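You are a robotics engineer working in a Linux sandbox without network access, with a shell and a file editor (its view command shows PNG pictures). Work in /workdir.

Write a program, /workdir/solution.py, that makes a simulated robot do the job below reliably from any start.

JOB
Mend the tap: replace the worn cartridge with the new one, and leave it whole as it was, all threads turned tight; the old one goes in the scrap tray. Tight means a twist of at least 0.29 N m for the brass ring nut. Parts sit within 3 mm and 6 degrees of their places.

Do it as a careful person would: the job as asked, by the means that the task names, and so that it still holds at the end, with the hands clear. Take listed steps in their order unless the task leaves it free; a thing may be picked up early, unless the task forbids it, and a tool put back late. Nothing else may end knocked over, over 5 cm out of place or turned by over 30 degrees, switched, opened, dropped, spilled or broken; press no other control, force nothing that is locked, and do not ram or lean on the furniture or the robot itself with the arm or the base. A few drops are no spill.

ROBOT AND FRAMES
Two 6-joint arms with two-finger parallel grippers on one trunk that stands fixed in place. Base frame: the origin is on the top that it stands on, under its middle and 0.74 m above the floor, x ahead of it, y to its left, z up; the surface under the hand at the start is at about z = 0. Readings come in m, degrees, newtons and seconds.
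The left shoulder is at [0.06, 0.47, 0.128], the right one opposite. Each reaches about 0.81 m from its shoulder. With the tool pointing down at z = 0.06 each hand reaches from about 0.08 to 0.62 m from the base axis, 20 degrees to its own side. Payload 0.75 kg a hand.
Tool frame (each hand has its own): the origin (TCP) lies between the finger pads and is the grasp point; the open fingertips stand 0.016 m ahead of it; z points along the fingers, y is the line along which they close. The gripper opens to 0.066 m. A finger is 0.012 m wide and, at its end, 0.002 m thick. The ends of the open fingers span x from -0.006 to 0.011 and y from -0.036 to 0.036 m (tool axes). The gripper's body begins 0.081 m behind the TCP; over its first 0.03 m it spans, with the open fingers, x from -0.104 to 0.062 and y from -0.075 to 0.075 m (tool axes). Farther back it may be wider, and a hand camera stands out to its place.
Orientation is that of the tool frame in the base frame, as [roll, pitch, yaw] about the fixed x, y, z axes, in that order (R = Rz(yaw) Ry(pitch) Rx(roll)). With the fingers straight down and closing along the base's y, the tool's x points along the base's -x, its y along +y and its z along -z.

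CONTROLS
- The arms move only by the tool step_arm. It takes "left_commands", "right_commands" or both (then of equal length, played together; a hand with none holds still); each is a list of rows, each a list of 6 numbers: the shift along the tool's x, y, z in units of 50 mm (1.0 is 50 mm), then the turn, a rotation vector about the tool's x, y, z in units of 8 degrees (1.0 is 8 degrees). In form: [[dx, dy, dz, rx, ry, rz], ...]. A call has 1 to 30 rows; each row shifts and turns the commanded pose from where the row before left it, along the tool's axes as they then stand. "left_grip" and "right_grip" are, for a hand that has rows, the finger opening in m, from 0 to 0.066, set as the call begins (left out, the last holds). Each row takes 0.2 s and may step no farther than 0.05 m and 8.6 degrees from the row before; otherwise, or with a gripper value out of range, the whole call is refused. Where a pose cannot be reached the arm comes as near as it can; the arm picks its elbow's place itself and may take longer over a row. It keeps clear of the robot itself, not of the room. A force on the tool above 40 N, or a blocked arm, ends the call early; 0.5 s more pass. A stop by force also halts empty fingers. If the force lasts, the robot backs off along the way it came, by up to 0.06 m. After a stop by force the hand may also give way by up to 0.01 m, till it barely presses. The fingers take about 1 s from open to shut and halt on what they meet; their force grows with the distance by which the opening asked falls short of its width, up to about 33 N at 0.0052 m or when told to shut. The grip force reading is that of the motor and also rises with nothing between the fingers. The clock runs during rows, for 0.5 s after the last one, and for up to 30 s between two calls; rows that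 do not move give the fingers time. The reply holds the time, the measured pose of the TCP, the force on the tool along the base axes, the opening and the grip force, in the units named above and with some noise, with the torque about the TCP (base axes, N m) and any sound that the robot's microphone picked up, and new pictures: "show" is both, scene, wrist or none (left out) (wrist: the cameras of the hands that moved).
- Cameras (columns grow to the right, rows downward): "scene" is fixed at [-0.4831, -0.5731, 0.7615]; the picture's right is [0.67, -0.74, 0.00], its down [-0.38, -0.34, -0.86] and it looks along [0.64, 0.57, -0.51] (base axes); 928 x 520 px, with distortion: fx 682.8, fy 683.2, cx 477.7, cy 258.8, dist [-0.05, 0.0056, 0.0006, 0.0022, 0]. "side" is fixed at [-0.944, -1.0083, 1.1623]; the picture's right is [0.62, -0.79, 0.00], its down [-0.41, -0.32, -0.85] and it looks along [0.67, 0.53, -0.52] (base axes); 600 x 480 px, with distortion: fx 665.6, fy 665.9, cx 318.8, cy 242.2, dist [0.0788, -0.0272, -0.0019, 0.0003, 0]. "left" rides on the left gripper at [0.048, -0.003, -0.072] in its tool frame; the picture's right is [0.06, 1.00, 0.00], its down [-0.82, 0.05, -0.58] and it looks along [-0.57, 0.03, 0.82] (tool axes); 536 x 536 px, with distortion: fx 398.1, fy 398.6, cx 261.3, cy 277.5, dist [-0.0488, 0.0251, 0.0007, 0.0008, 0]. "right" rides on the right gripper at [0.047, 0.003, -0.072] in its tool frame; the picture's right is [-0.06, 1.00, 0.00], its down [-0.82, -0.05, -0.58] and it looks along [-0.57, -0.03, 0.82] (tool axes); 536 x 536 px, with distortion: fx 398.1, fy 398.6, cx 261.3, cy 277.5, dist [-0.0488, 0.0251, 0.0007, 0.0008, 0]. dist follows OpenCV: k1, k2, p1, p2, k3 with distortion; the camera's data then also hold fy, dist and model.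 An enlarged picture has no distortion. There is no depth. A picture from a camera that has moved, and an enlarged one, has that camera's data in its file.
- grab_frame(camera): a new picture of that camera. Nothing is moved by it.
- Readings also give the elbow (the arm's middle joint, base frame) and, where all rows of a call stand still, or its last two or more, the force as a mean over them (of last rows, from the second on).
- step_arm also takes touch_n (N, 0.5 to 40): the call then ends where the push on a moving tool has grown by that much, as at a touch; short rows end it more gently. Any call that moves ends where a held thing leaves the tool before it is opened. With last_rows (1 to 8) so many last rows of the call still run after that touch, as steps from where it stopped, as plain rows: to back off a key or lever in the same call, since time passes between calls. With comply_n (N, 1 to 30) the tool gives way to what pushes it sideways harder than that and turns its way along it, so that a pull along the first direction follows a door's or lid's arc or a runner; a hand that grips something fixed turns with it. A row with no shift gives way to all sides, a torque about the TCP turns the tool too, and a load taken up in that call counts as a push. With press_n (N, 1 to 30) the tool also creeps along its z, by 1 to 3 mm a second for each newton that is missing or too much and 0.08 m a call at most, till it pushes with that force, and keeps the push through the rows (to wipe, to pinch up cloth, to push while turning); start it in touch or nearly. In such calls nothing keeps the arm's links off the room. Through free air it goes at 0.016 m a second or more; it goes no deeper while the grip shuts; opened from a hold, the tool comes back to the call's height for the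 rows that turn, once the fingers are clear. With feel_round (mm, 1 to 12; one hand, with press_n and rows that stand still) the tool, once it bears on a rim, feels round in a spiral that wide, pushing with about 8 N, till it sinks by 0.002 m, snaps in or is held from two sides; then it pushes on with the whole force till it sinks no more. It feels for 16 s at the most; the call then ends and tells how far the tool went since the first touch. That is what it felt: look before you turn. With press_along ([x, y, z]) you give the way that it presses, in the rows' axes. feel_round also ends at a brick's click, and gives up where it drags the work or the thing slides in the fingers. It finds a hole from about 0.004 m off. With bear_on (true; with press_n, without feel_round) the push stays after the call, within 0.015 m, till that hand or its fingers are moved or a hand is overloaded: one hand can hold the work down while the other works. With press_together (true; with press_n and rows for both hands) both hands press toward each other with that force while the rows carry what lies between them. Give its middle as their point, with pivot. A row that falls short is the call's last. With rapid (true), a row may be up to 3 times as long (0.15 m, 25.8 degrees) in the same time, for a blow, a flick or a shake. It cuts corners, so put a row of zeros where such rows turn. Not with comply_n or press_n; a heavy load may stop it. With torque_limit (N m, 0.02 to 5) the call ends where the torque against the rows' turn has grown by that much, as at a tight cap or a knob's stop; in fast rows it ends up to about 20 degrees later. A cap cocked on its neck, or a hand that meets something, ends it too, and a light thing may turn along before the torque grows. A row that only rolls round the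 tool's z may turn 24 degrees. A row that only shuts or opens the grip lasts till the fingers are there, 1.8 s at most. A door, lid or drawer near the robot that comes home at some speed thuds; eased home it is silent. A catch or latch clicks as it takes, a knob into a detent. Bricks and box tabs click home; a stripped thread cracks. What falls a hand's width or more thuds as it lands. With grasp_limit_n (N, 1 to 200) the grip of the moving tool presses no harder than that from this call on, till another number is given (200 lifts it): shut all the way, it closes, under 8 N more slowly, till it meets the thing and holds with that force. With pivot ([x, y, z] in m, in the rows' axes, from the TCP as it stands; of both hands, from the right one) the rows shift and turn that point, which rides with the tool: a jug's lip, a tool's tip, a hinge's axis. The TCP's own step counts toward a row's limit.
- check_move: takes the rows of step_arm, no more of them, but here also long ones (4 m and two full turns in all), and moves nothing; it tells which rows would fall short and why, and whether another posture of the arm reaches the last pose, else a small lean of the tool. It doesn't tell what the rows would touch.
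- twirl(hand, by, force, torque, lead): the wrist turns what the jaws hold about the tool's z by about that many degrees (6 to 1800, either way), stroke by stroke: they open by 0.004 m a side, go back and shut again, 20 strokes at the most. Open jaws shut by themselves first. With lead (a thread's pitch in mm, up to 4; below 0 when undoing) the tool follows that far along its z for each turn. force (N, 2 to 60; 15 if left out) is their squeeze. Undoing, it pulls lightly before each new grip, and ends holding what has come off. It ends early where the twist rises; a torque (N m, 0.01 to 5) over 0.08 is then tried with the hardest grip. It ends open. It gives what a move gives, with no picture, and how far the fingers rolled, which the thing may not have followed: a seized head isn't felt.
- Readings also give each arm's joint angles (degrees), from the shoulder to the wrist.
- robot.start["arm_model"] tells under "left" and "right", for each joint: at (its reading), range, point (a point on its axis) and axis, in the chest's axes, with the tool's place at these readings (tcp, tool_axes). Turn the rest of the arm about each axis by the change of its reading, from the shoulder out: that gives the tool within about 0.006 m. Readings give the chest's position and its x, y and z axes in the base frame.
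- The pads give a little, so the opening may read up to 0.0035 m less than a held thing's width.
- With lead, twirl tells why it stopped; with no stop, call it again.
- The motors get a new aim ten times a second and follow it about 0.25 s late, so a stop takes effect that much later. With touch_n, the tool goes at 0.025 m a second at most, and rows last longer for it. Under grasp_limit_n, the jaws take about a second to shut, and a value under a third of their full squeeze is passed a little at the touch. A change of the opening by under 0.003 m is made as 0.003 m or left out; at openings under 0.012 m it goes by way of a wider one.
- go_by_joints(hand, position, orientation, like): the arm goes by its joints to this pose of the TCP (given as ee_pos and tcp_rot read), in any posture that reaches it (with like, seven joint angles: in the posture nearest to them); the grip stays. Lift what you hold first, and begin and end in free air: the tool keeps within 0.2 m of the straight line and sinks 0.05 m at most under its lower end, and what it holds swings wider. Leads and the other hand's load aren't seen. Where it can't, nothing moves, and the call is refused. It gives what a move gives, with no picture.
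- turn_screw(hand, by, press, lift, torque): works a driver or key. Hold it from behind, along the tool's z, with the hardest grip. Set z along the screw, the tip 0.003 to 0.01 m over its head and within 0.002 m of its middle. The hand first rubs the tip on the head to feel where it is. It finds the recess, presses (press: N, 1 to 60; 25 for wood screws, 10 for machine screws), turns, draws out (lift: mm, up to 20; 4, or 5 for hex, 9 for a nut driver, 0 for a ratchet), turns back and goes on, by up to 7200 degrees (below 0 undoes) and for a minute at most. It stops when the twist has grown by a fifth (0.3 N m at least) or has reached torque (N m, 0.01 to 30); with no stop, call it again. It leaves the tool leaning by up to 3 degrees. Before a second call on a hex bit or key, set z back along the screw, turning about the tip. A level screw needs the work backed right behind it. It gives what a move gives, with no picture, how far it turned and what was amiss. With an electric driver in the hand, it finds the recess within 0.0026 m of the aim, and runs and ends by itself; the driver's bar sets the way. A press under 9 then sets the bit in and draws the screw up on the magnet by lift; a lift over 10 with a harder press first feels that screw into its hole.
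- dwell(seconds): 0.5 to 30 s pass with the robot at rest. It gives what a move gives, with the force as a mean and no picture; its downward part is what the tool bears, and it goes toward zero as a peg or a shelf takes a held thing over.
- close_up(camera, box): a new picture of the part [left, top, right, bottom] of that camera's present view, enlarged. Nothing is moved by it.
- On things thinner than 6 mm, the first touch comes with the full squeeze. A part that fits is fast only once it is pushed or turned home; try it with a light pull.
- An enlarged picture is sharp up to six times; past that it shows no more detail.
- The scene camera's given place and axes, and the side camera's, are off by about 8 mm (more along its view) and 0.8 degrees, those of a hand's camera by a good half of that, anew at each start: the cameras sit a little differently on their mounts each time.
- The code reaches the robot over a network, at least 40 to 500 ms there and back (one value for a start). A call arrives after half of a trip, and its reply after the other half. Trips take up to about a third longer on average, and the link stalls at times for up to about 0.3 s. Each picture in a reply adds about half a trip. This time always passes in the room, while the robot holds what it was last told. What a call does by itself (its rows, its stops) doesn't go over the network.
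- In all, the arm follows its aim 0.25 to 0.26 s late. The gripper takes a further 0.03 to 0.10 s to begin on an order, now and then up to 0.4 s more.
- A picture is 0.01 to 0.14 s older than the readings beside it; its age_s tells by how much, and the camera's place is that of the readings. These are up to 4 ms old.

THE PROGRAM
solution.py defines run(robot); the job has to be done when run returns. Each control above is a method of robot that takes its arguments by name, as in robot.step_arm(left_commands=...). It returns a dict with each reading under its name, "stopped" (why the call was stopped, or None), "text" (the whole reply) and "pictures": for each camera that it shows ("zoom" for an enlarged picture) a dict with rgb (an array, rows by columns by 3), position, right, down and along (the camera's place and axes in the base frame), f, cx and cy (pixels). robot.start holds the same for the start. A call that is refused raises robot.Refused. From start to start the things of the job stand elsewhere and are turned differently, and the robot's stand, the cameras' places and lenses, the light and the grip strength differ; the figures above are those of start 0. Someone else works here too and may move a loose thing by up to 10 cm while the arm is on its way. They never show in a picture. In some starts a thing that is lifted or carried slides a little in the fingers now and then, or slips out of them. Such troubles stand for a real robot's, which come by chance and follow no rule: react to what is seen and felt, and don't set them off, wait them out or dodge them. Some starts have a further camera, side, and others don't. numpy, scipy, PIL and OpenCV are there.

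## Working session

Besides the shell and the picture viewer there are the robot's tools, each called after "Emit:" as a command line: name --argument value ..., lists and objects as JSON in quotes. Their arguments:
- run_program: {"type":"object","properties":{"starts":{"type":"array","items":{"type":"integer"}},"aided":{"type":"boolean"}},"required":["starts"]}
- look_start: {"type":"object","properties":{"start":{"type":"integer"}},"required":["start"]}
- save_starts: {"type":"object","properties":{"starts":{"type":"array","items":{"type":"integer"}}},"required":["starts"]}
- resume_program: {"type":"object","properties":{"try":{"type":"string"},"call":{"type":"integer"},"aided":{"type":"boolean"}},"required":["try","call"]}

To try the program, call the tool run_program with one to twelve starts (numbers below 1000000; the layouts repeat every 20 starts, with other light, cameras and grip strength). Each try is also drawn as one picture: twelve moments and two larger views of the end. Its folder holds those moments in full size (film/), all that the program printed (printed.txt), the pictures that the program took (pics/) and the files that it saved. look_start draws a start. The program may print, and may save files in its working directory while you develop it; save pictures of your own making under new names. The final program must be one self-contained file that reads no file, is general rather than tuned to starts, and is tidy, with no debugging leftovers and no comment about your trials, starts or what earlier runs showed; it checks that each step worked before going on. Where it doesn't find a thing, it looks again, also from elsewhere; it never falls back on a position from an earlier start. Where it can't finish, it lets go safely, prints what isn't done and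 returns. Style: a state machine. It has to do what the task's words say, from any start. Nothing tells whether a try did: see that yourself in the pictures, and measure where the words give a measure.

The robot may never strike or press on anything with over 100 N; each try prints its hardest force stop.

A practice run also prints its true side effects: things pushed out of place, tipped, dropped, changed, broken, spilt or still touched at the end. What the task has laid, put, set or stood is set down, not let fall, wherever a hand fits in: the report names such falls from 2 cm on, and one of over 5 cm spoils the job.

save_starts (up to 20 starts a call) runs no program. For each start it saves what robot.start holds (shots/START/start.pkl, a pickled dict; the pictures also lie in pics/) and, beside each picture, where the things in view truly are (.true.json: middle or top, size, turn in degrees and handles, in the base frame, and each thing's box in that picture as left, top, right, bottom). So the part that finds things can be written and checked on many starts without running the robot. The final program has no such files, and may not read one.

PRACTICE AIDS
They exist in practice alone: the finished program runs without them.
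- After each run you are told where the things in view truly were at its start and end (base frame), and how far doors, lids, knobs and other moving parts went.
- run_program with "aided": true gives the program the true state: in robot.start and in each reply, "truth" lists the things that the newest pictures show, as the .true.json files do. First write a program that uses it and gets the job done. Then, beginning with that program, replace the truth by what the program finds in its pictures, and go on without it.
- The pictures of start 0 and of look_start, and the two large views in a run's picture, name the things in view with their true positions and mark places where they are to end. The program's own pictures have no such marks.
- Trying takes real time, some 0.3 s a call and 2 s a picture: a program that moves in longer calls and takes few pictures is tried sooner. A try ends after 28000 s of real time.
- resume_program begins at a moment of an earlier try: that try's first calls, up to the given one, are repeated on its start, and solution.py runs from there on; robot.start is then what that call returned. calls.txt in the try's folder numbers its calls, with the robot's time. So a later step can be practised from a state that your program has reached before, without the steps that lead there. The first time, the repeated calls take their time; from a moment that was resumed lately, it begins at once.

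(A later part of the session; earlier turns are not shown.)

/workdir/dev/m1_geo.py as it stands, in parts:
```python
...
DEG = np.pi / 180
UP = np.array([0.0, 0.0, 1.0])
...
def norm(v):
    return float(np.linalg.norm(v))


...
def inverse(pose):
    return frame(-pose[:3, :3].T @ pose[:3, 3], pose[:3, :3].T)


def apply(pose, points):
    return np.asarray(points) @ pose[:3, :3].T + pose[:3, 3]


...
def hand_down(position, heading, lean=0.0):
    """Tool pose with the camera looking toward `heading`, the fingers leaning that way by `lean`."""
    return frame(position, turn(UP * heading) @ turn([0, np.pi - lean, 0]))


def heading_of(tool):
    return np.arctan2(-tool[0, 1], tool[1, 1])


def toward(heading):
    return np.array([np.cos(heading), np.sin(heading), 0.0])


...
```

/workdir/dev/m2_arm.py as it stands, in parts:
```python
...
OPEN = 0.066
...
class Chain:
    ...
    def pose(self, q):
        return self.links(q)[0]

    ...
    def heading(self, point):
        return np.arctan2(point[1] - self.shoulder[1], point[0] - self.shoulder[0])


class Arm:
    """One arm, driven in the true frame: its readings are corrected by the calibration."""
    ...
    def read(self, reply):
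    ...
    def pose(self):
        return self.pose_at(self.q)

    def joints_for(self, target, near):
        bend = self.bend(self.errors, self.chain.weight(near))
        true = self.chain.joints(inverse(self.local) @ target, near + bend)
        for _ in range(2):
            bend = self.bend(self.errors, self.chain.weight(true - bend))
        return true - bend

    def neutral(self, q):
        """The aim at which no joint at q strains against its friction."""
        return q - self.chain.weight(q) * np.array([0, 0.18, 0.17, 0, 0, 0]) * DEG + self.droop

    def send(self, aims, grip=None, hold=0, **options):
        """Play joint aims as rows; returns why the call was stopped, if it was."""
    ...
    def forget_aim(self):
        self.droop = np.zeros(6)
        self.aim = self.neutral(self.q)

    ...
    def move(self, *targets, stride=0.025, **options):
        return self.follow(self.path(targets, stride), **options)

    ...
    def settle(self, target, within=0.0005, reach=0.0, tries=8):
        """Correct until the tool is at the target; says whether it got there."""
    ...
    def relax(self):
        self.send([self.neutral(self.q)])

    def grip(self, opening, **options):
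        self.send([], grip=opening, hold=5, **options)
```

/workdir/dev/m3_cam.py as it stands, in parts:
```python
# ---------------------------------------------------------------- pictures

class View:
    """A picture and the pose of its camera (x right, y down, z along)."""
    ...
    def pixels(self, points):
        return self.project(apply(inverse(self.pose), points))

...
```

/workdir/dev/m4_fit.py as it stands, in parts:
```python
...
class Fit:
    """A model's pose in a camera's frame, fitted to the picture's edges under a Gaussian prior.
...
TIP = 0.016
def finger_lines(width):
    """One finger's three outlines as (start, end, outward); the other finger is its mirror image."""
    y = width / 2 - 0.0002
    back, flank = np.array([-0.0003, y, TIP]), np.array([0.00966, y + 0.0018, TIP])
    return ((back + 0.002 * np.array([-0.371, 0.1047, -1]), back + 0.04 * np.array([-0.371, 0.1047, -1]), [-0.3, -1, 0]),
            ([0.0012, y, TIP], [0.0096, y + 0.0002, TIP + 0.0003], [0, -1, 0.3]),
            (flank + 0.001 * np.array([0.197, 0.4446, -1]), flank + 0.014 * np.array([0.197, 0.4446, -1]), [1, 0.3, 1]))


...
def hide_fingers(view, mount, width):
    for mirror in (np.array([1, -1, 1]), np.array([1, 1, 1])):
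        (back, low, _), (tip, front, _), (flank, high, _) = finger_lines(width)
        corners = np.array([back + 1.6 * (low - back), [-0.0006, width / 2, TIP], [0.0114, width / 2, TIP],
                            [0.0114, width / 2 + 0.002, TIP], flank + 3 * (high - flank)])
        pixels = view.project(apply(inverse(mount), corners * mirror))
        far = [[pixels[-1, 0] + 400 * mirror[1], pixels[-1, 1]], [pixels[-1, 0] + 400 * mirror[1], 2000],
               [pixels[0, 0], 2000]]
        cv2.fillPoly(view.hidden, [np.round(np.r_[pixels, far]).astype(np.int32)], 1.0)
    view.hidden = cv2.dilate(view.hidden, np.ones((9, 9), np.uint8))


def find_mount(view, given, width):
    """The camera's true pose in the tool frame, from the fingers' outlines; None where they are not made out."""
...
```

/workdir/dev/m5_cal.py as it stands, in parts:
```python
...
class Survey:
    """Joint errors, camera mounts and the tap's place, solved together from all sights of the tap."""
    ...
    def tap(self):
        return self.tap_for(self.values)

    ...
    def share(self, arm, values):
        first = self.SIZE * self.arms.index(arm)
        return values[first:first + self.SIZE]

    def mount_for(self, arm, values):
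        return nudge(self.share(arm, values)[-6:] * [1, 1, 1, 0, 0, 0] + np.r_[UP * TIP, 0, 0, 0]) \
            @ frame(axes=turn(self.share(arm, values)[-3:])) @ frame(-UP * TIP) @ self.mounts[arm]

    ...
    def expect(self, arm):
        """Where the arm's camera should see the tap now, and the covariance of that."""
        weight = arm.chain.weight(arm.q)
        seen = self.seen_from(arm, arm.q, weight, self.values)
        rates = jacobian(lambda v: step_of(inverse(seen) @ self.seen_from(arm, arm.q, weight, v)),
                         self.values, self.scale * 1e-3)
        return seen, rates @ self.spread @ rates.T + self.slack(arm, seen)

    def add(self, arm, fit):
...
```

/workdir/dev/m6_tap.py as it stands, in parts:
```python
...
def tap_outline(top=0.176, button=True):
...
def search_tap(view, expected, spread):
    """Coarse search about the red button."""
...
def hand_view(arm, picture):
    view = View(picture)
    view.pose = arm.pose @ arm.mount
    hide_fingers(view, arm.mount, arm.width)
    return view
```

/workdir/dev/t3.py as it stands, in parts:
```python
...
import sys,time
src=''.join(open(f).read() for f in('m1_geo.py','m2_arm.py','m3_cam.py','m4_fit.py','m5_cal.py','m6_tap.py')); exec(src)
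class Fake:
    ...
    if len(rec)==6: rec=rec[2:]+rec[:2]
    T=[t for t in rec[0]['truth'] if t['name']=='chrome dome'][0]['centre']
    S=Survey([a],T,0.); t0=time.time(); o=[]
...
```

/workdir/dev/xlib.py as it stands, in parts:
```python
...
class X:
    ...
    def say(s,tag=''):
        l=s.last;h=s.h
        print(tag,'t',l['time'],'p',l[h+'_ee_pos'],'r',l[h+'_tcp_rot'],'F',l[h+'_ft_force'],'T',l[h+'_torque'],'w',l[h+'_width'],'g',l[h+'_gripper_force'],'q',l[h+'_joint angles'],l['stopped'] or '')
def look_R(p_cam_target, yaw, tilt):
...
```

```bash
cd /workdir/dev; python3 - <<'E'
s=open('m4_fit.py').read()
s=s.replace("np.array([-0.0003, y, TIP]), np.array([0.00966, y + 0.0018, TIP])","np.array([-0.0023, y, TIP]), np.array([0.00766, y + 0.0018, TIP])")
s=s.replace("([0.0012, y, TIP], [0.0096, y + 0.0002","([-0.0008, y, TIP], [0.0076, y + 0.0002")
s=s.replace("[-0.0006, width / 2, TIP], [0.0114, width / 2, TIP]","[-0.0026, width / 2, TIP], [0.0094, width / 2, TIP]").replace("[0.0114, width / 2 + 0.002, TIP]","[0.0094, width / 2 + 0.002, TIP]")
open('m4_fit.py','w').write(s)
E
cat > xl2.py <<'E'
import pickle
np.set_printoptions(precision=4, suppress=True, linewidth=200)
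LOG=open('log.txt','w',buffering=1)
def log(*a): print(*a,file=LOG)
class Dev:
    def __init__(s,robot,state=None):
        s.robot=robot; s.recs=[]
        s.L,s.R=Arm(robot,'left'),Arm(robot,'right'); s.a=s.L
    def truth(s,reply=None):
        return {t['name']:t for t in (reply or s.robot.grab_frame(camera='scene')).get('truth',[]) if 'centre' in t}
    def say(s,tag,truth=False):
        a=s.a; P=inverse(s.S.tap)@a.pose; r=a.reply; h=a.hand
        log('%-10s t%.0f'%(tag,r['time']),(P[:3,3]*1000).round(1),'tilt',(P[:2,2]/DEG).round(1),'hd %.1f'%(heading_of(P)/DEG),'F',a.force.round(1),'T',r[h+'_torque'],'w %.1f'%(a.width*1000),'g',r[h+'_gripper_force'],r['stopped'] or '',[l for l in r['text'].split('\n') if not l.startswith(('left','right','chest','time'))] or '')
        if truth:
            for n,t in s.truth().items():
                if n not in('tap leaflet','scrap tray'): log('      ',n,t['centre'],t['size'],t['yaw'],t['tilt'],t['foot_top_z'])
    def pic(s,tag,a=None):
        a=a or s.a; r=a.read(s.robot.grab_frame(camera=a.hand)) if False else s.robot.grab_frame(camera=a.hand)
        if a.hand+'_ee_pos' in r: a.read(r)
        p=r['pictures'][a.hand]
        if a.mount is None: return p
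        v=hand_view(a,p)
        s.recs.append(dict(tag=tag,pics={'p':dict({k:x for k,x in p.items() if k!='rgb'},png=cv2.imencode('.png',p['rgb'][:,:,::-1])[1])},tool=a.pose,mount=a.mount,width=a.width,tap=s.S.tap,truth=r.get('truth')))
        return v
    def zoom(s,point,size=0.08):
        v=View(s.robot.start['pictures']['scene']) if 'scene' in s.robot.start.get('pictures',{}) else s.sv
        c=v.pixels(np.array(point)); h=size*v.focal[0]/norm(v.pose[:3,3]-point)/2
        s.robot.close_up(camera='scene',box=[int(c[0]-h),int(c[1]-h),int(c[0]+h),int(c[1]+h)])
    def save(s): 
        pickle.dump(s.recs,open('rec.pkl','wb'))
        log('STATE',repr(dict(values=s.S.values.tolist(),mounts={a.hand:m.tolist() for a,m in s.S.mounts.items()},aim=s.a.aim.tolist(),droop=s.a.droop.tolist())))
    def at(s,x,y,z,heading=0.0): return s.S.tap@hand_down([x,y,z],heading*DEG)
    def calibrate(s):
        T=s.truth(s.robot.start)['chrome dome']['centre']; a=s.a
        s.S=S=Survey([s.L,s.R],T,0.)
        s.R.move(hand_down([0.3,-0.42,0.3],20*DEG),stride=0.04)
        given=inverse(a.reading)@View(s.robot.start['pictures']['left']).pose
        h0=a.chain.heading(T)/DEG; s.h0=h0
        for k,(dh,back,z) in enumerate(((0,0.02,0.27),(-50,0.03,0.24),(0,0.08,0.24),(50,0.03,0.24),(100,0.02,0.24),(50,0,0.22),(0,0,0.22))):
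            d=-toward((h0+dh)*DEG)*back
            a.move(s.at(d[0],d[1],z,h0+dh))
            if a.mount is None: a.mount=S.mounts[a]=find_mount(View(s.pic('m')),given,a.width)
            v=s.pic('cal'); ex,sp=S.expect(a)
            f=Fit(v,tap_outline(),ex,sp*4,search_tap(v,ex,sp) if k<3 else None,reaches=(10,6,4,2.5,2)); S.add(a,f); log('cal',f.share,f.surprise)
    def restore(s,st):
        s.S=S=Survey([s.L,s.R],[0,0],0.); S.values=np.array(st['values']); a=s.a
        S.mounts[a]=np.array(st['mounts']['left']); a.errors,a.mount=S.share(a,S.values)[:-6],S.mount_for(a,S.values); a.forget_aim()
        s.h0=a.chain.heading(S.tap[:3,3])/DEG
        s.sv=View(s.robot.grab_frame(camera='scene')['pictures']['scene'])
    def orbit(s,tag,z,centre=(0,0),hs=((-50,0.05),(0,0.07),(50,0.05),(50,0),(0,0))):
        for dh,back in hs:
            d=-toward((s.h0+dh)*DEG)*back; s.a.move(s.at(centre[0]+d[0],centre[1]+d[1],z,s.h0+dh)); s.pic(tag)
    def pull(s,tag,z,h,opening,steps=8,dz=0.004):
        a=s.a; a.move(s.at(0,0,z+0.04,h),grip=opening); a.settle(s.at(0,0,z+0.02,h)); s.say('above'); a.move(s.at(0,0,z,h),stride=0.005); s.say('down'); a.settle(s.at(0,0,z,h)); s.say('settled'); s.pic(tag+'_pre')
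        a.relax(); a.grip(0.0); s.say('grip'); s.pic(tag+'_grip')
        q=a.q
        for i in range(steps):
            q=a.joints_for(s.at(0,0,z+dz*(i+1),h),q); st=a.send([a.neutral(q)],hold=1); s.say('pull%d'%i)
            if st: break
        a.move(s.at(0,0,z+0.06,h)); s.say('up',True); s.pic(tag+'_held')
    def put(s,tag,xy,z,h,opening):
        a=s.a; z0=(inverse(s.S.tap)@a.pose)[2,3]; a.move(s.at(*xy,z0,h),s.at(*xy,z+0.02,h)); a.settle(s.at(*xy,z+0.01,h)); s.pic(tag+'_low')
        a.move(s.at(*xy,z-0.004,h),stride=0.003); s.say('set'); a.relax(); a.grip(opening); s.say('open',True)
        a.move(s.at(*xy,z+0.06,h)); s.pic(tag+'_table'); s.zoom(apply(s.S.tap,[*xy,0.02]),0.1); a.move(s.at(*xy,0.24,h))
E
cat > e5.py <<'E'
def run(robot):
    d=Dev(robot); d.calibrate(); d.say('cal',True)
    d.pull('button',0.1855,d.h0,0.04); d.put('button',(-0.06,0.12),0.0255,d.h0,0.04)
    d.a.grip(OPEN); d.orbit('s_lever',0.22); d.zoom(apply(d.S.tap,UP*0.16))
    d.pull('lever',0.163,0,OPEN); d.put('lever',(-0.05,0.21),0.023,0,OPEN)
    d.orbit('s_dome',0.21); d.zoom(apply(d.S.tap,UP*0.14))
    d.pull('dome',0.132,d.h0,OPEN,steps=10); d.put('dome',(0.03,0.12),0.032,d.h0,OPEN)
    d.orbit('s_ring',0.21); d.zoom(apply(d.S.tap,UP*0.13)); d.say('end',True)
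    d.save()
E
./mk.sh m1_geo.py m2_arm.py m3_cam.py m4_fit.py m5_cal.py m6_tap.py xl2.py e5.py
```

```text
(no output)
```

Emit:
run_program --starts '[0]' --aided true

```text
start 0: the program ran to its end; ended at 172 s after 149 calls; force stops 2, the hardest at 46 N; side effects: none; picture: runs/007_start0/film.png
truly, at the start (base frame, m): new cartridge middle [0.138, 0.089, 0.038], turned 42.0 degrees; chrome dome middle [0.27, 0.15, 0.12], turned -90.0 degrees; tap lever middle [0.233, 0.15, 0.157], turned -90.0 degrees; red index button middle [0.27, 0.15, 0.168], turned -90.0 degrees; scrap tray top [0.293, -0.181, 0.004], turned -101.0 degrees; tap leaflet middle [0.479, 0.342, 0.133], turned -95.0 degrees; scrap tray middle [0.293, -0.181, 0.015], turned -101.0 degrees
truly, at the end (base frame, m):
```

```bash
cd /workdir; grep -v STATE $(ls -d runs/* | tail -1)/log.txt | grep -v "new cart" | cut -c1-170
```

```text
cal 1.0 0.9700259852520376
cal 0.9081632653061225 0.9574901589306937
cal 0.9512195121951219 1.972475044030031
cal 0.9690721649484536 1.7381552252266463
cal 1.0 0.6056019781424623
cal 0.9875 0.8335113854637355
cal 1.0 1.253164657374877
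cal        t22 [  0.5   0.6 220. ] tilt [-0.   0.1] hd -56.7 F [-0.6  0.3 -1.8] T [-0.11, -0.18, -0.03] w 66.0 g 0.1  
       chrome dome [0.27, 0.15, 0.12] [0.055, 0.055, 0.039] -90.0 0 [0.1, 0.139]
       tap lever [0.233, 0.15, 0.157] [0.048, 0.121, 0.034] -90.0 0 [0.14, 0.174]
       red index button [0.27, 0.15, 0.168] [0.022, 0.022, 0.016] -90.0 0 [0.16, 0.176]
above      t26 [ -0.1  -0.4 206.1] tilt [ 0.  -0.2] hd -56.7 F [ 0.7 -0.1  0.3] T [-0.17, -0.05, -0.01] w 40.0 g 0.1  
down       t28 [  0.   -0.3 185.5] tilt [ 0.1 -0.2] hd -56.8 F [ 0.4 -1.2  2.8] T [0.14, 0.14, -0.01] w 40.0 g 0.0  
settled    t28 [  0.   -0.3 185.5] tilt [ 0.1 -0.2] hd -56.8 F [ 0.4 -1.2  2.8] T [0.14, 0.14, -0.01] w 40.0 g 0.0  
grip       t31 [ -0.3   0.5 185.6] tilt [-0.1  0.1] hd -56.8 F [-2.   3.1 -0.5] T [-0.16, -0.11, 0.03] w 20.3 g 32.9  
pull0      t32 [ -0.5   0.8 188.1] tilt [-0.2  0.4] hd -56.7 F [-1.4  1.9 -3.3] T [-0.18, -0.06, -0.02] w 20.3 g 32.7  ['heard: pop']
pull1      t34 [ -0.3   0.9 191.3] tilt [-0.2  0.4] hd -56.8 F [-0.9  1.6 -2.4] T [-0.17, -0.07, 0.01] w 20.3 g 32.8  
pull2      t34 [ -0.1   0.9 195.3] tilt [-0.3  0.5] hd -56.8 F [-1.   1.5 -2.7] T [-0.2, -0.09, 0.01] w 20.3 g 32.8  
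pull3      t36 [ -0.2   0.7 198.3] tilt [-0.3  0.5] hd -56.8 F [-0.4  1.1 -3.8] T [-0.15, -0.08, 0.04] w 20.3 g 32.9  
pull4      t37 [ -0.4   1.  201.2] tilt [-0.3  0.6] hd -56.8 F [ 0.   0.6 -4.1] T [-0.15, -0.11, -0.03] w 20.3 g 32.8  
pull5      t38 [ -0.5   0.7 203.9] tilt [-0.4  0.6] hd -56.7 F [ 0.3 -0.5 -3.4] T [-0.12, -0.17, -0.05] w 20.3 g 32.9  
pull6      t39 [ -0.3   0.6 207.7] tilt [-0.4  0.6] hd -56.6 F [ 0.9  0.1 -4.1] T [-0.15, -0.12, 0.01] w 20.3 g 33.2  
pull7      t40 [ -0.2   0.3 212.6] tilt [-0.3  0.5] hd -56.6 F [-0.3  0.1 -3.2] T [-0.13, -0.13, -0.03] w 20.3 g 32.6  
up         t41 [  0.    0.2 244.2] tilt [-0.2  0.2] hd -56.8 F [ 1.1 -1.1 -3.1] T [-0.06, -0.08, 0.02] w 20.3 g 33.4  
       chrome dome [0.27, 0.15, 0.12] [0.055, 0.055, 0.039] -90.0 0 [0.1, 0.139]
       tap lever [0.233, 0.15, 0.157] [0.048, 0.121, 0.034] -90.0 0 [0.14, 0.174]
       red index button [0.27, 0.15, 0.227] [0.022, 0.022, 0.016] -90.0 0 [0.219, 0.235]
set        t49 [-53.6 116.7  44.7] tilt [ 2.2 -3. ] hd -57.3 F [-0.8  1.4 -0.8] T [-0.18, -0.07, 0.02] w 20.3 g 32.7 stopped in row 8 (left hand): the force on the tool p
open       t52 [-54.1 117.4  44.8] tilt [ 2.1 -2.8] hd -57.4 F [-0.1  0.4 -0.8] T [-0.01, 0.06, -0.01] w 40.3 g 0.0  ['stops so far: 2, the hardest at 46 N']
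above      t75 [  0.4  -0.  183.4] tilt [ 0.2 -0. ] hd -0.1 F [-1.1  1.4 -0.1] T [0.13, 0.02, 0.01] w 66.0 g 0.1  ['stops so far: 2, the hardest at 46 N']
down       t77 [ -0.7  -0.1 162.9] tilt [-0.1 -0.1] hd 0.1 F [0.5 0.1 2.7] T [0.1, 0.03, 0.01] w 66.0 g 0.1  ['stops so far: 2, the hardest at 46 N']
settled    t80 [  0.1   0.2 161.9] tilt [-0.1  0.3] hd -0.1 F [ 1.8 -2.  -1.7] T [-0.01, -0.07, -0.03] w 66.0 g 0.1  ['stops so far: 2, the hardest at 46 N']
grip       t83 [ -0.3   0.1 163.1] tilt [-0.1  0.1] hd -0.1 F [ 0.3 -0.9 -0.2] T [-0.1, 0.12, -0.01] w 47.3 g 32.8  ['stops so far: 2, the hardest at 46 N']
pull0      t85 [ -0.3   0.1 163. ] tilt [-0.1  0.1] hd -0.1 F [ 1.  -2.4 -7.1] T [-0.06, -0.06, -0.01] w 47.3 g 32.6  ['stops so far: 2, the hardest at 46 N']
pull1      t86 [ -0.5   0.5 167. ] tilt [-0.2  0.1] hd -0.1 F [ 0.1 -0.6 -4.9] T [-0.1, -0.17, -0.04] w 47.3 g 32.8  ['heard: pop', 'stops so far: 2, the hardest at 46 N'
pull2      t87 [ -0.6   0.3 170.1] tilt [-0.2  0.2] hd -0.1 F [ 0.2 -0.8 -5.1] T [-0.17, -0.14, 0.02] w 47.3 g 32.5  ['stops so far: 2, the hardest at 46 N']
pull3      t88 [ -0.5   0.3 175. ] tilt [-0.3  0.2] hd -0.2 F [ 0.3 -0.9 -4.5] T [-0.13, -0.13, -0.03] w 47.3 g 32.9  ['stops so far: 2, the hardest at 46 N']
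pull4      t89 [ -0.5   0.3 178.9] tilt [-0.4  0.3] hd -0.0 F [ 1.5 -0.2 -5. ] T [-0.14, -0.15, -0.03] w 47.3 g 32.8  ['stops so far: 2, the hardest at 46 N']
pull5      t90 [ -0.2  -0.  182.6] tilt [-0.4  0.3] hd -0.1 F [ 0.3 -0.7 -4.3] T [-0.09, -0.17, -0.06] w 47.3 g 32.7  ['stops so far: 2, the hardest at 46 N']
pull6      t91 [ -0.4   0.3 186.2] tilt [-0.4  0.4] hd -0.0 F [ 0.4 -0.5 -5. ] T [-0.13, -0.18, 0.01] w 47.3 g 32.4  ['stops so far: 2, the hardest at 46 N']
pull7      t92 [ -0.1  -0.1 190.5] tilt [-0.4  0.4] hd -0.0 F [ 0.5 -0.8 -5.1] T [-0.12, -0.2, -0.03] w 47.3 g 32.5  ['stops so far: 2, the hardest at 46 N']
up         t93 [ -0.2  -0.  224.7] tilt [-0.  -0.2] hd 0.1 F [ 0.   0.5 -5.3] T [-0.15, -0.11, -0.02] w 47.3 g 32.8  ['stops so far: 2, the hardest at 46 N']
set        t103 [-49.2 210.1  22.4] tilt [ 0.2 -0.3] hd 0.1 F [-5.6  3.7 21. ] T [0.23, 0.2, 0.02] w 47.3 g 32.5  ['stops so far: 2, the hardest at 46 N']
open       t106 [-49.2 209.4  22. ] tilt [ 0.4 -0.4] hd 0.2 F [ 0.6 -0.1  1. ] T [0.15, 0.13, 0.0] w 66.0 g 0.0  ['stops so far: 2, the hardest at 46 N']
above      t126 [  0.    0.2 152.2] tilt [-0.1 -0. ] hd -56.6 F [ 0.5 -1.   2.5] T [0.11, 0.12, 0.03] w 66.0 g 0.0  ['stops so far: 2, the hardest at 46 N']
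down       t128 [  0.2  -0.2 132.2] tilt [-0. -0.] hd -56.7 F [ 0.9 -0.6  2.6] T [0.16, 0.15, 0.02] w 66.0 g 0.0  ['stops so far: 2, the hardest at 46 N']
settled    t128 [  0.2  -0.2 132.2] tilt [-0. -0.] hd -56.7 F [ 0.9 -0.6  2.6] T [0.16, 0.15, 0.02] w 66.0 g 0.0  ['stops so far: 2, the hardest at 46 N']
grip       t131 [  0.5  -0.5 132.1] tilt [ 0.  -0.2] hd -56.5 F [ 1.8 -2.6  0.2] T [-0.1, 0.03, 0.01] w 52.8 g 33.1  ['stops so far: 2, the hardest at 46 N']
pull0      t133 [  0.5  -0.5 132. ] tilt [ 0.1 -0.2] hd -56.5 F [ 2.  -2.  -8.4] T [-0.33, -0.1, -0.01] w 52.8 g 33.0  ['stops so far: 2, the hardest at 46 N']
pull1      t134 [  0.1  -0.2 136.1] tilt [-0.2  0.1] hd -56.5 F [ 1.8 -2.1 -4.3] T [-0.2, -0.08, 0.01] w 52.8 g 32.9  ['heard: pop', 'stops so far: 2, the hardest at 46 N
pull2      t135 [  0.4  -0.2 138.7] tilt [-0.2  0.3] hd -56.6 F [ 1.9 -3.6 -5.3] T [-0.22, -0.06, -0.01] w 52.8 g 33.0  ['stops so far: 2, the hardest at 46 N']
pull3      t136 [  0.4  -0.2 141.7] tilt [-0.3  0.4] hd -56.5 F [ 2.8 -3.2 -4.5] T [-0.22, -0.1, 0.03] w 52.8 g 33.4  ['stops so far: 2, the hardest at 46 N']
pull4      t137 [  0.4   0.1 146.2] tilt [-0.2  0.3] hd -56.6 F [ 2.  -4.5 -3.7] T [-0.16, -0.18, -0.01] w 52.8 g 33.1  ['stops so far: 2, the hardest at 46 N']
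pull5      t138 [  0.3  -0.3 148.9] tilt [-0.3  0.3] hd -56.6 F [ 0.3 -1.9 -4.8] T [-0.16, -0.15, -0.03] w 52.8 g 32.5  ['stops so far: 2, the hardest at 46 N']
pull6      t139 [  0.5  -0.3 152.5] tilt [-0.4  0.4] hd -56.7 F [ 1.9 -2.  -3.9] T [-0.15, -0.17, -0.02] w 52.8 g 32.8  ['stops so far: 2, the hardest at 46 N']
pull7      t140 [ -0.3   0.5 157.5] tilt [-0.4  0.4] hd -56.7 F [ 0.2 -0.2 -3.8] T [-0.13, -0.15, 0.0] w 52.8 g 33.4  ['stops so far: 2, the hardest at 46 N']
pull8      t141 [  0.    0.1 161.4] tilt [-0.4  0.4] hd -56.7 F [-0.2  0.1 -3.1] T [-0.14, -0.14, -0.04] w 52.8 g 33.1  ['stops so far: 2, the hardest at 46 N']
pull9      t142 [ -0.3   0.3 165.1] tilt [-0.5  0.5] hd -57.0 F [ 0.6 -0.5 -3.7] T [-0.11, -0.16, -0.03] w 52.8 g 33.2  ['stops so far: 2, the hardest at 46 N']
up         t143 [  0.9   0.3 191. ] tilt [0.1 0.2] hd -56.5 F [ 0.3 -1.1 -3.2] T [-0.18, -0.08, -0.04] w 52.8 g 32.9  ['stops so far: 2, the hardest at 46 N']
set        t152 [ 29.4 120.3  31.4] tilt [ 0.  -0.1] hd -56.7 F [-2.7  2.1 16.7] T [0.12, 0.34, 0.0] w 52.8 g 33.4  ['stops so far: 2, the hardest at 46 N']
open       t155 [ 29.5 120.1  31.4] tilt [0.2 0.1] hd -56.9 F [-0.3 -0.1  0.8] T [0.12, 0.03, -0.07] w 65.8 g 0.1  ['stops so far: 2, the hardest at 46 N']
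end        t171 [  0.4   0.4 210.5] tilt [0.  0.3] hd -56.4 F [-3.4  5.  -3.2] T [-0.16, -0.08, -0.01] w 65.8 g 0.0  ['stops so far: 2, the hardest at 46 N']
```

```bash
cd /workdir/dev; ls -la; cat mk.sh; wc -l m*.py xl2.py e5.py; cat m1_geo.py m2_arm.py
```

```text
total 136
drwxr-xr-x 2 agent agent 4096 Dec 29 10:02 .
drwxr-xr-x 7 agent agent 4096 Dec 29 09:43 ..
-rw-r--r-- 1 agent agent 1520 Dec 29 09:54 a3.py
-rw-r--r-- 1 agent agent  648 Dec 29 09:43 e1.py
-rw-r--r-- 1 agent agent  774 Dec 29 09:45 e2.py
-rw-r--r-- 1 agent agent 1596 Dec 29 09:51 e3.py
-rw-r--r-- 1 agent agent  946 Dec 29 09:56 e4.py
-rw-r--r-- 1 agent agent  540 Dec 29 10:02 e5.py
-rw-r--r-- 1 agent agent 3573 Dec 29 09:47 f1.py
-rw-r--r-- 1 agent agent 3090 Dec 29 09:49 f2.py
-rw-r--r-- 1 agent agent 1724 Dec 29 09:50 f3.py
-rw-r--r-- 1 agent agent 3482 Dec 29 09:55 g1.py
-rw-r--r-- 1 agent agent 2348 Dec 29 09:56 g2.py
-rw-r--r-- 1 agent agent 1316 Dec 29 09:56 k0.py
-rw-r--r-- 1 agent agent 2316 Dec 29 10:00 m1_geo.py
-rw-r--r-- 1 agent agent 8917 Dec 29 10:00 m2_arm.py
-rw-r--r-- 1 agent agent 2914 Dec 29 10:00 m3_cam.py
-rw-r--r-- 1 agent agent 9949 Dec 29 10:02 m4_fit.py
-rw-r--r-- 1 agent agent 3306 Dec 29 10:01 m5_cal.py
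-rw-r--r-- 1 agent agent 2449 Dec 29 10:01 m6_tap.py
-rwxr-xr-x 1 agent agent   55 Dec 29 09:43 mk.sh
-rw-r--r-- 1 agent agent  642 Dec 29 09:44 mont.py
-rw-r--r-- 1 agent agent  780 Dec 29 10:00 t1.py
-rw-r--r-- 1 agent agent  713 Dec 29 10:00 t2.py
-rw-r--r-- 1 agent agent 1469 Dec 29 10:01 t3.py
-rw-r--r-- 1 agent agent  862 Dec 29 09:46 tl.py
-rw-r--r-- 1 agent agent 2853 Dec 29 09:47 v0.py
-rw-r--r-- 1 agent agent 4573 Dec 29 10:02 xl2.py
-rw-r--r-- 1 agent agent 2306 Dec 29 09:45 xlib.py
#!/bin/bash
cd /workdir/dev; cat "$@" > ../solution.py
  104 m1_geo.py
  200 m2_arm.py
   56 m3_cam.py
  208 m4_fit.py
   74 m5_cal.py
   57 m6_tap.py
   11 mont.py
   64 xl2.py
    9 e5.py
  783 total
import cv2
import numpy as np
from scipy.optimize import least_squares
from scipy.spatial.transform import Rotation

DEG = np.pi / 180
UP = np.array([0.0, 0.0, 1.0])


class Trouble(Exception):
    """A step did not work and could not be put right."""


# ---------------------------------------------------------------- poses

def unit(v):
    return v / (np.linalg.norm(v, axis=-1, keepdims=True) + 1e-15)


def norm(v):
    return float(np.linalg.norm(v))


def turn(rotvec):
    return Rotation.from_rotvec(rotvec).as_matrix()


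def turn_of(matrix):
    return Rotation.from_matrix(matrix).as_rotvec()


def wrap(angle):
    return (angle + np.pi) % (2 * np.pi) - np.pi


def frame(position=(0, 0, 0), axes=None):
    pose = np.eye(4)
    pose[:3, 3] = position
    if axes is not None:
        pose[:3, :3] = axes
    return pose


def inverse(pose):
    return frame(-pose[:3, :3].T @ pose[:3, 3], pose[:3, :3].T)


def apply(pose, points):
    return np.asarray(points) @ pose[:3, :3].T + pose[:3, 3]


def nudge(step):
    """The pose of a shift step[:3] and a rotation vector step[3:]."""
    return frame(step[:3], turn(step[3:]))


def step_of(pose):
    return np.r_[pose[:3, 3], turn_of(pose[:3, :3])]


def raised(pose, height):
    return frame(UP * height) @ pose


def upright(position, yaw=0.0):
    return frame(position, turn(UP * yaw))


def yaw_of(pose):
    return np.arctan2(pose[1, 0], pose[0, 0])


def hand_down(position, heading, lean=0.0):
    """Tool pose with the camera looking toward `heading`, the fingers leaning that way by `lean`."""
    return frame(position, turn(UP * heading) @ turn([0, np.pi - lean, 0]))


def heading_of(tool):
    return np.arctan2(-tool[0, 1], tool[1, 1])


def toward(heading):
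    return np.array([np.cos(heading), np.sin(heading), 0.0])


def lean_of(pose):
    return np.arccos(min(1.0, abs(pose[2, 2])))


def between(start, end, share):
    swing = turn_of(end[:3, :3] @ start[:3, :3].T)
    return frame(start[:3, 3] + share * (end[:3, 3] - start[:3, 3]), turn(swing * share) @ start[:3, :3])


def rigid(matrix):
    left, _, right = np.linalg.svd(matrix)
    return left @ right


def jacobian(function, point, steps):
    base = function(point)
    return np.array([(function(point + step) - base) / norm(step) for step in np.diag(steps)]).T


# ---------------------------------------------------------------- arms

JOINTS = [0, 1, 3, 4, 5, 6]
STICTION = np.array([0.10, 0.58, 0.38, 0.15, 0.22, 0.12]) * DEG   # half width of each joint's dead band
STIFFNESS = np.array([400.0, 230.0, 200.0, 100.0, 100.0, 20.0])   # N m / rad
LINK_MASSES = (0.8, 0.65, 0.7)
OPEN = 0.066
STILL = [0.0] * 6

# Spread of what is calibrated per arm: six joint offsets and three joint compliances.
ARM_SPREAD = np.r_[np.array([1, 2, 3, 3, 3, 7]) * DEG, np.array([0.3, 0.6, 1.5]) * DEG]


class Chain:
    """Kinematics of one arm."""

    def __init__(self, start, hand):
        model = start["arm_model"][hand]
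        chest = frame(start["chest position"], rigid(np.array(start["chest axes"]).T))
        self.home = np.array(model["at"])[JOINTS] * DEG
        self.limits = np.array(model["range"])[JOINTS] * DEG
        self.points = apply(chest, np.array(model["point"])[JOINTS])
        self.axes = unit(np.array(model["axis"])[JOINTS] @ chest[:3, :3].T)
        self.tool = chest @ frame(model["tcp"], rigid(np.array(model["tool_axes"]).T))
        self.shoulder = self.points[1]
        self.hand_length = norm(self.tool[:3, 3] - self.points[4])
        self.span = norm(self.points[2] - self.points[1]) + norm(self.points[4] - self.points[2])

    def links(self, q):
        pose, points, axes = np.eye(4), [], []
        for point, axis, swing in zip(self.points, self.axes, turn(self.axes * (q - self.home)[:, None])):
            points.append(apply(pose, point))
            axes.append(pose[:3, :3] @ axis)
            pose = pose @ frame(point - swing @ point, swing)
        return pose @ self.tool, np.array(points), np.array(axes)

    def pose(self, q):
        return self.links(q)[0]

    def rates(self, q):
        pose, points, axes = self.links(q)
        return np.r_[np.cross(axes, pose[:3, 3] - points).T, axes.T]

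    def joints(self, target, q):
        for _ in range(30):
            pose = self.pose(q)
            miss = np.r_[target[:3, 3] - pose[:3, 3], turn_of(target[:3, :3] @ pose[:3, :3].T)]
            if norm(miss) < 1e-5:
                break
            rates = self.rates(q)
            step = np.linalg.solve(rates.T @ rates + 1e-5 * np.eye(6), rates.T @ miss)
            q = q + step / max(1.0, norm(step) / 0.4)
        return q

    def weight(self, q):
        """Gravity's torque on each joint."""
        pose, points, axes = self.links(q)
        middles = (0.3 * points[1] + 0.7 * points[2], (points[2] + points[4]) / 2, (points[4] + pose[:3, 3]) / 2)
        torque = np.zeros(6)
        for last, mass, middle in zip((1, 2, 4), LINK_MASSES, middles):
            share = (axes * np.cross(middle - points, -9.81 * mass * UP)).sum(1)
            torque[:last + 1] += share[:last + 1]
        return torque

    def stretch(self, tool):
        """How far the wrist would be from the shoulder, as a share of the arm's length."""
        return norm(tool[:3, 3] - self.hand_length * tool[:3, 2] - self.shoulder) / self.span

    def heading(self, point):
        return np.arctan2(point[1] - self.shoulder[1], point[0] - self.shoulder[0])


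class Arm:
    """One arm, driven in the true frame: its readings are corrected by the calibration."""

    def __init__(self, robot, hand):
        self.robot, self.hand = robot, hand
        self.chain = Chain(robot.start, hand)
        self.errors = np.zeros(len(ARM_SPREAD))
        self.local = np.eye(4)
        self.mount = None
        self.q = self.chain.home
        self.read(robot.start)
        self.aim = self.q.copy()
        self.droop = np.zeros(6)

    def read(self, reply):
        self.reply = reply
        angles = np.array(reply[self.hand + "_tcp_rot"]) * DEG
        self.reading = frame(reply[self.hand + "_ee_pos"], Rotation.from_euler("xyz", angles).as_matrix())
        self.q = self.chain.joints(self.reading, np.array(reply[self.hand + "_joint angles"])[JOINTS] * DEG)
        self.width = reply[self.hand + "_width"]
        self.force = np.array(reply.get(self.hand + "_mean force", reply[self.hand + "_ft_force"]))
        return reply

    @staticmethod
    def bend(errors, weight):
        return errors[:6] + np.r_[0, errors[6], errors[7], 0, errors[8], 0] * weight

    def pose_at(self, q):
        return self.local @ self.chain.pose(q + self.bend(self.errors, self.chain.weight(q)))

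    @property
    def pose(self):
        return self.pose_at(self.q)

    def joints_for(self, target, near):
        bend = self.bend(self.errors, self.chain.weight(near))
        true = self.chain.joints(inverse(self.local) @ target, near + bend)
        for _ in range(2):
            bend = self.bend(self.errors, self.chain.weight(true - bend))
        return true - bend

    def neutral(self, q):
        """The aim at which no joint at q strains against its friction."""
        return q - self.chain.weight(q) * np.array([0, 0.18, 0.17, 0, 0, 0]) * DEG + self.droop

    def send(self, aims, grip=None, hold=0, **options):
        """Play joint aims as rows; returns why the call was stopped, if it was."""
        rows, last = [], self.chain.pose(self.aim)
        for aim in aims:
            goal = self.chain.pose(aim)
            step = step_of(inverse(last) @ goal)
            count = int(max(norm(step[:3]) / 0.048, norm(step[3:]) / (8.4 * DEG))) + 1
            poses = [between(last, goal, i / count) for i in range(count + 1)]
            rows += [(step_of(inverse(a) @ b) / np.repeat([0.05, 8 * DEG], 3)).tolist()
                     for a, b in zip(poses, poses[1:])]
            last = goal
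        rows += [STILL] * hold
        if grip is not None:
            options[self.hand + "_grip"] = float(grip)
        for first in range(0, len(rows), 30):
            options[self.hand + "_commands"] = rows[first:first + 30]
            stopped = self.read(self.robot.step_arm(**options))["stopped"]
            if stopped:
                self.forget_aim()
                return stopped
        if len(aims):
            self.aim = aims[-1]
        return None

    def forget_aim(self):
        self.droop = np.zeros(6)
        self.aim = self.neutral(self.q)

    def path(self, targets, stride):
        """Joint angles along straight lines from the present pose through the targets."""
        last, path = self.pose, [self.q]
        for target in targets:
            swing = wrap(heading_of(target) - self.chain.heading(target[:3, 3])) \
                - wrap(heading_of(last) - self.chain.heading(last[:3, 3])) \
                + wrap(self.chain.heading(target[:3, 3]) - self.chain.heading(last[:3, 3]))
            level = frame(target[:3, 3], turn(-UP * swing) @ target[:3, :3])
            gap = step_of(inverse(last) @ level)
            count = int(max(norm(gap[:3]) / stride, (norm(gap[3:]) + abs(swing)) / (7.5 * DEG))) + 1
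            for share in np.arange(1, count + 1) / count:
                pose = between(last, level, share)
                path.append(self.joints_for(frame(pose[:3, 3], turn(UP * swing * share) @ pose[:3, :3]), path[-1]))
            last = target

    def follow(self, path, hold=1, learn=True, **options):
        """Drive along a joint path, leading each joint by its dead band."""
        aims, side = [], np.zeros(6)
        for before, q in zip(path, path[1:]):
            side = np.clip(side + (q - before) / (0.12 * DEG), -1, 1)
            aims.append(self.neutral(q) + side * STICTION)
        stopped = self.send(aims, hold=hold, **options)
        if learn and not stopped:
            lag = self.aim - self.neutral(self.q)
            moved = (abs(self.q - path[0]) > 0.15 * DEG) & (abs(side) > 0.9)
            self.droop += np.where(moved, 0.6 * (lag - side * STICTION), lag - np.clip(lag, -STICTION, STICTION))
        return stopped

    def move(self, *targets, stride=0.025, **options):
        return self.follow(self.path(targets, stride), **options)

    def miss(self, target, reach=0.0):
        """Sideways, vertical and angular distance to a target, of the point `reach` ahead of the TCP."""
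        pose = self.pose
        gap = apply(pose, UP * reach) - apply(target, UP * reach)
        return norm(gap[:2]), abs(gap[2]), norm(turn_of(target[:3, :3] @ pose[:3, :3].T))

    def settle(self, target, within=0.0005, reach=0.0, tries=8):
        """Correct until the tool is at the target; says whether it got there."""
        for _ in range(tries):
            side, height, angle = self.miss(target, reach)
            if side < within and height < 2 * within + 0.0003 and angle < 0.4 * DEG + 10 * within:
                return True
            if self.move(target, stride=0.01):
                return False
        return self.miss(target, reach)[0] < 2 * within

    def relax(self):
        self.send([self.neutral(self.q)])

    def grip(self, opening, **options):
        self.send([], grip=opening, hold=5, **options)
```

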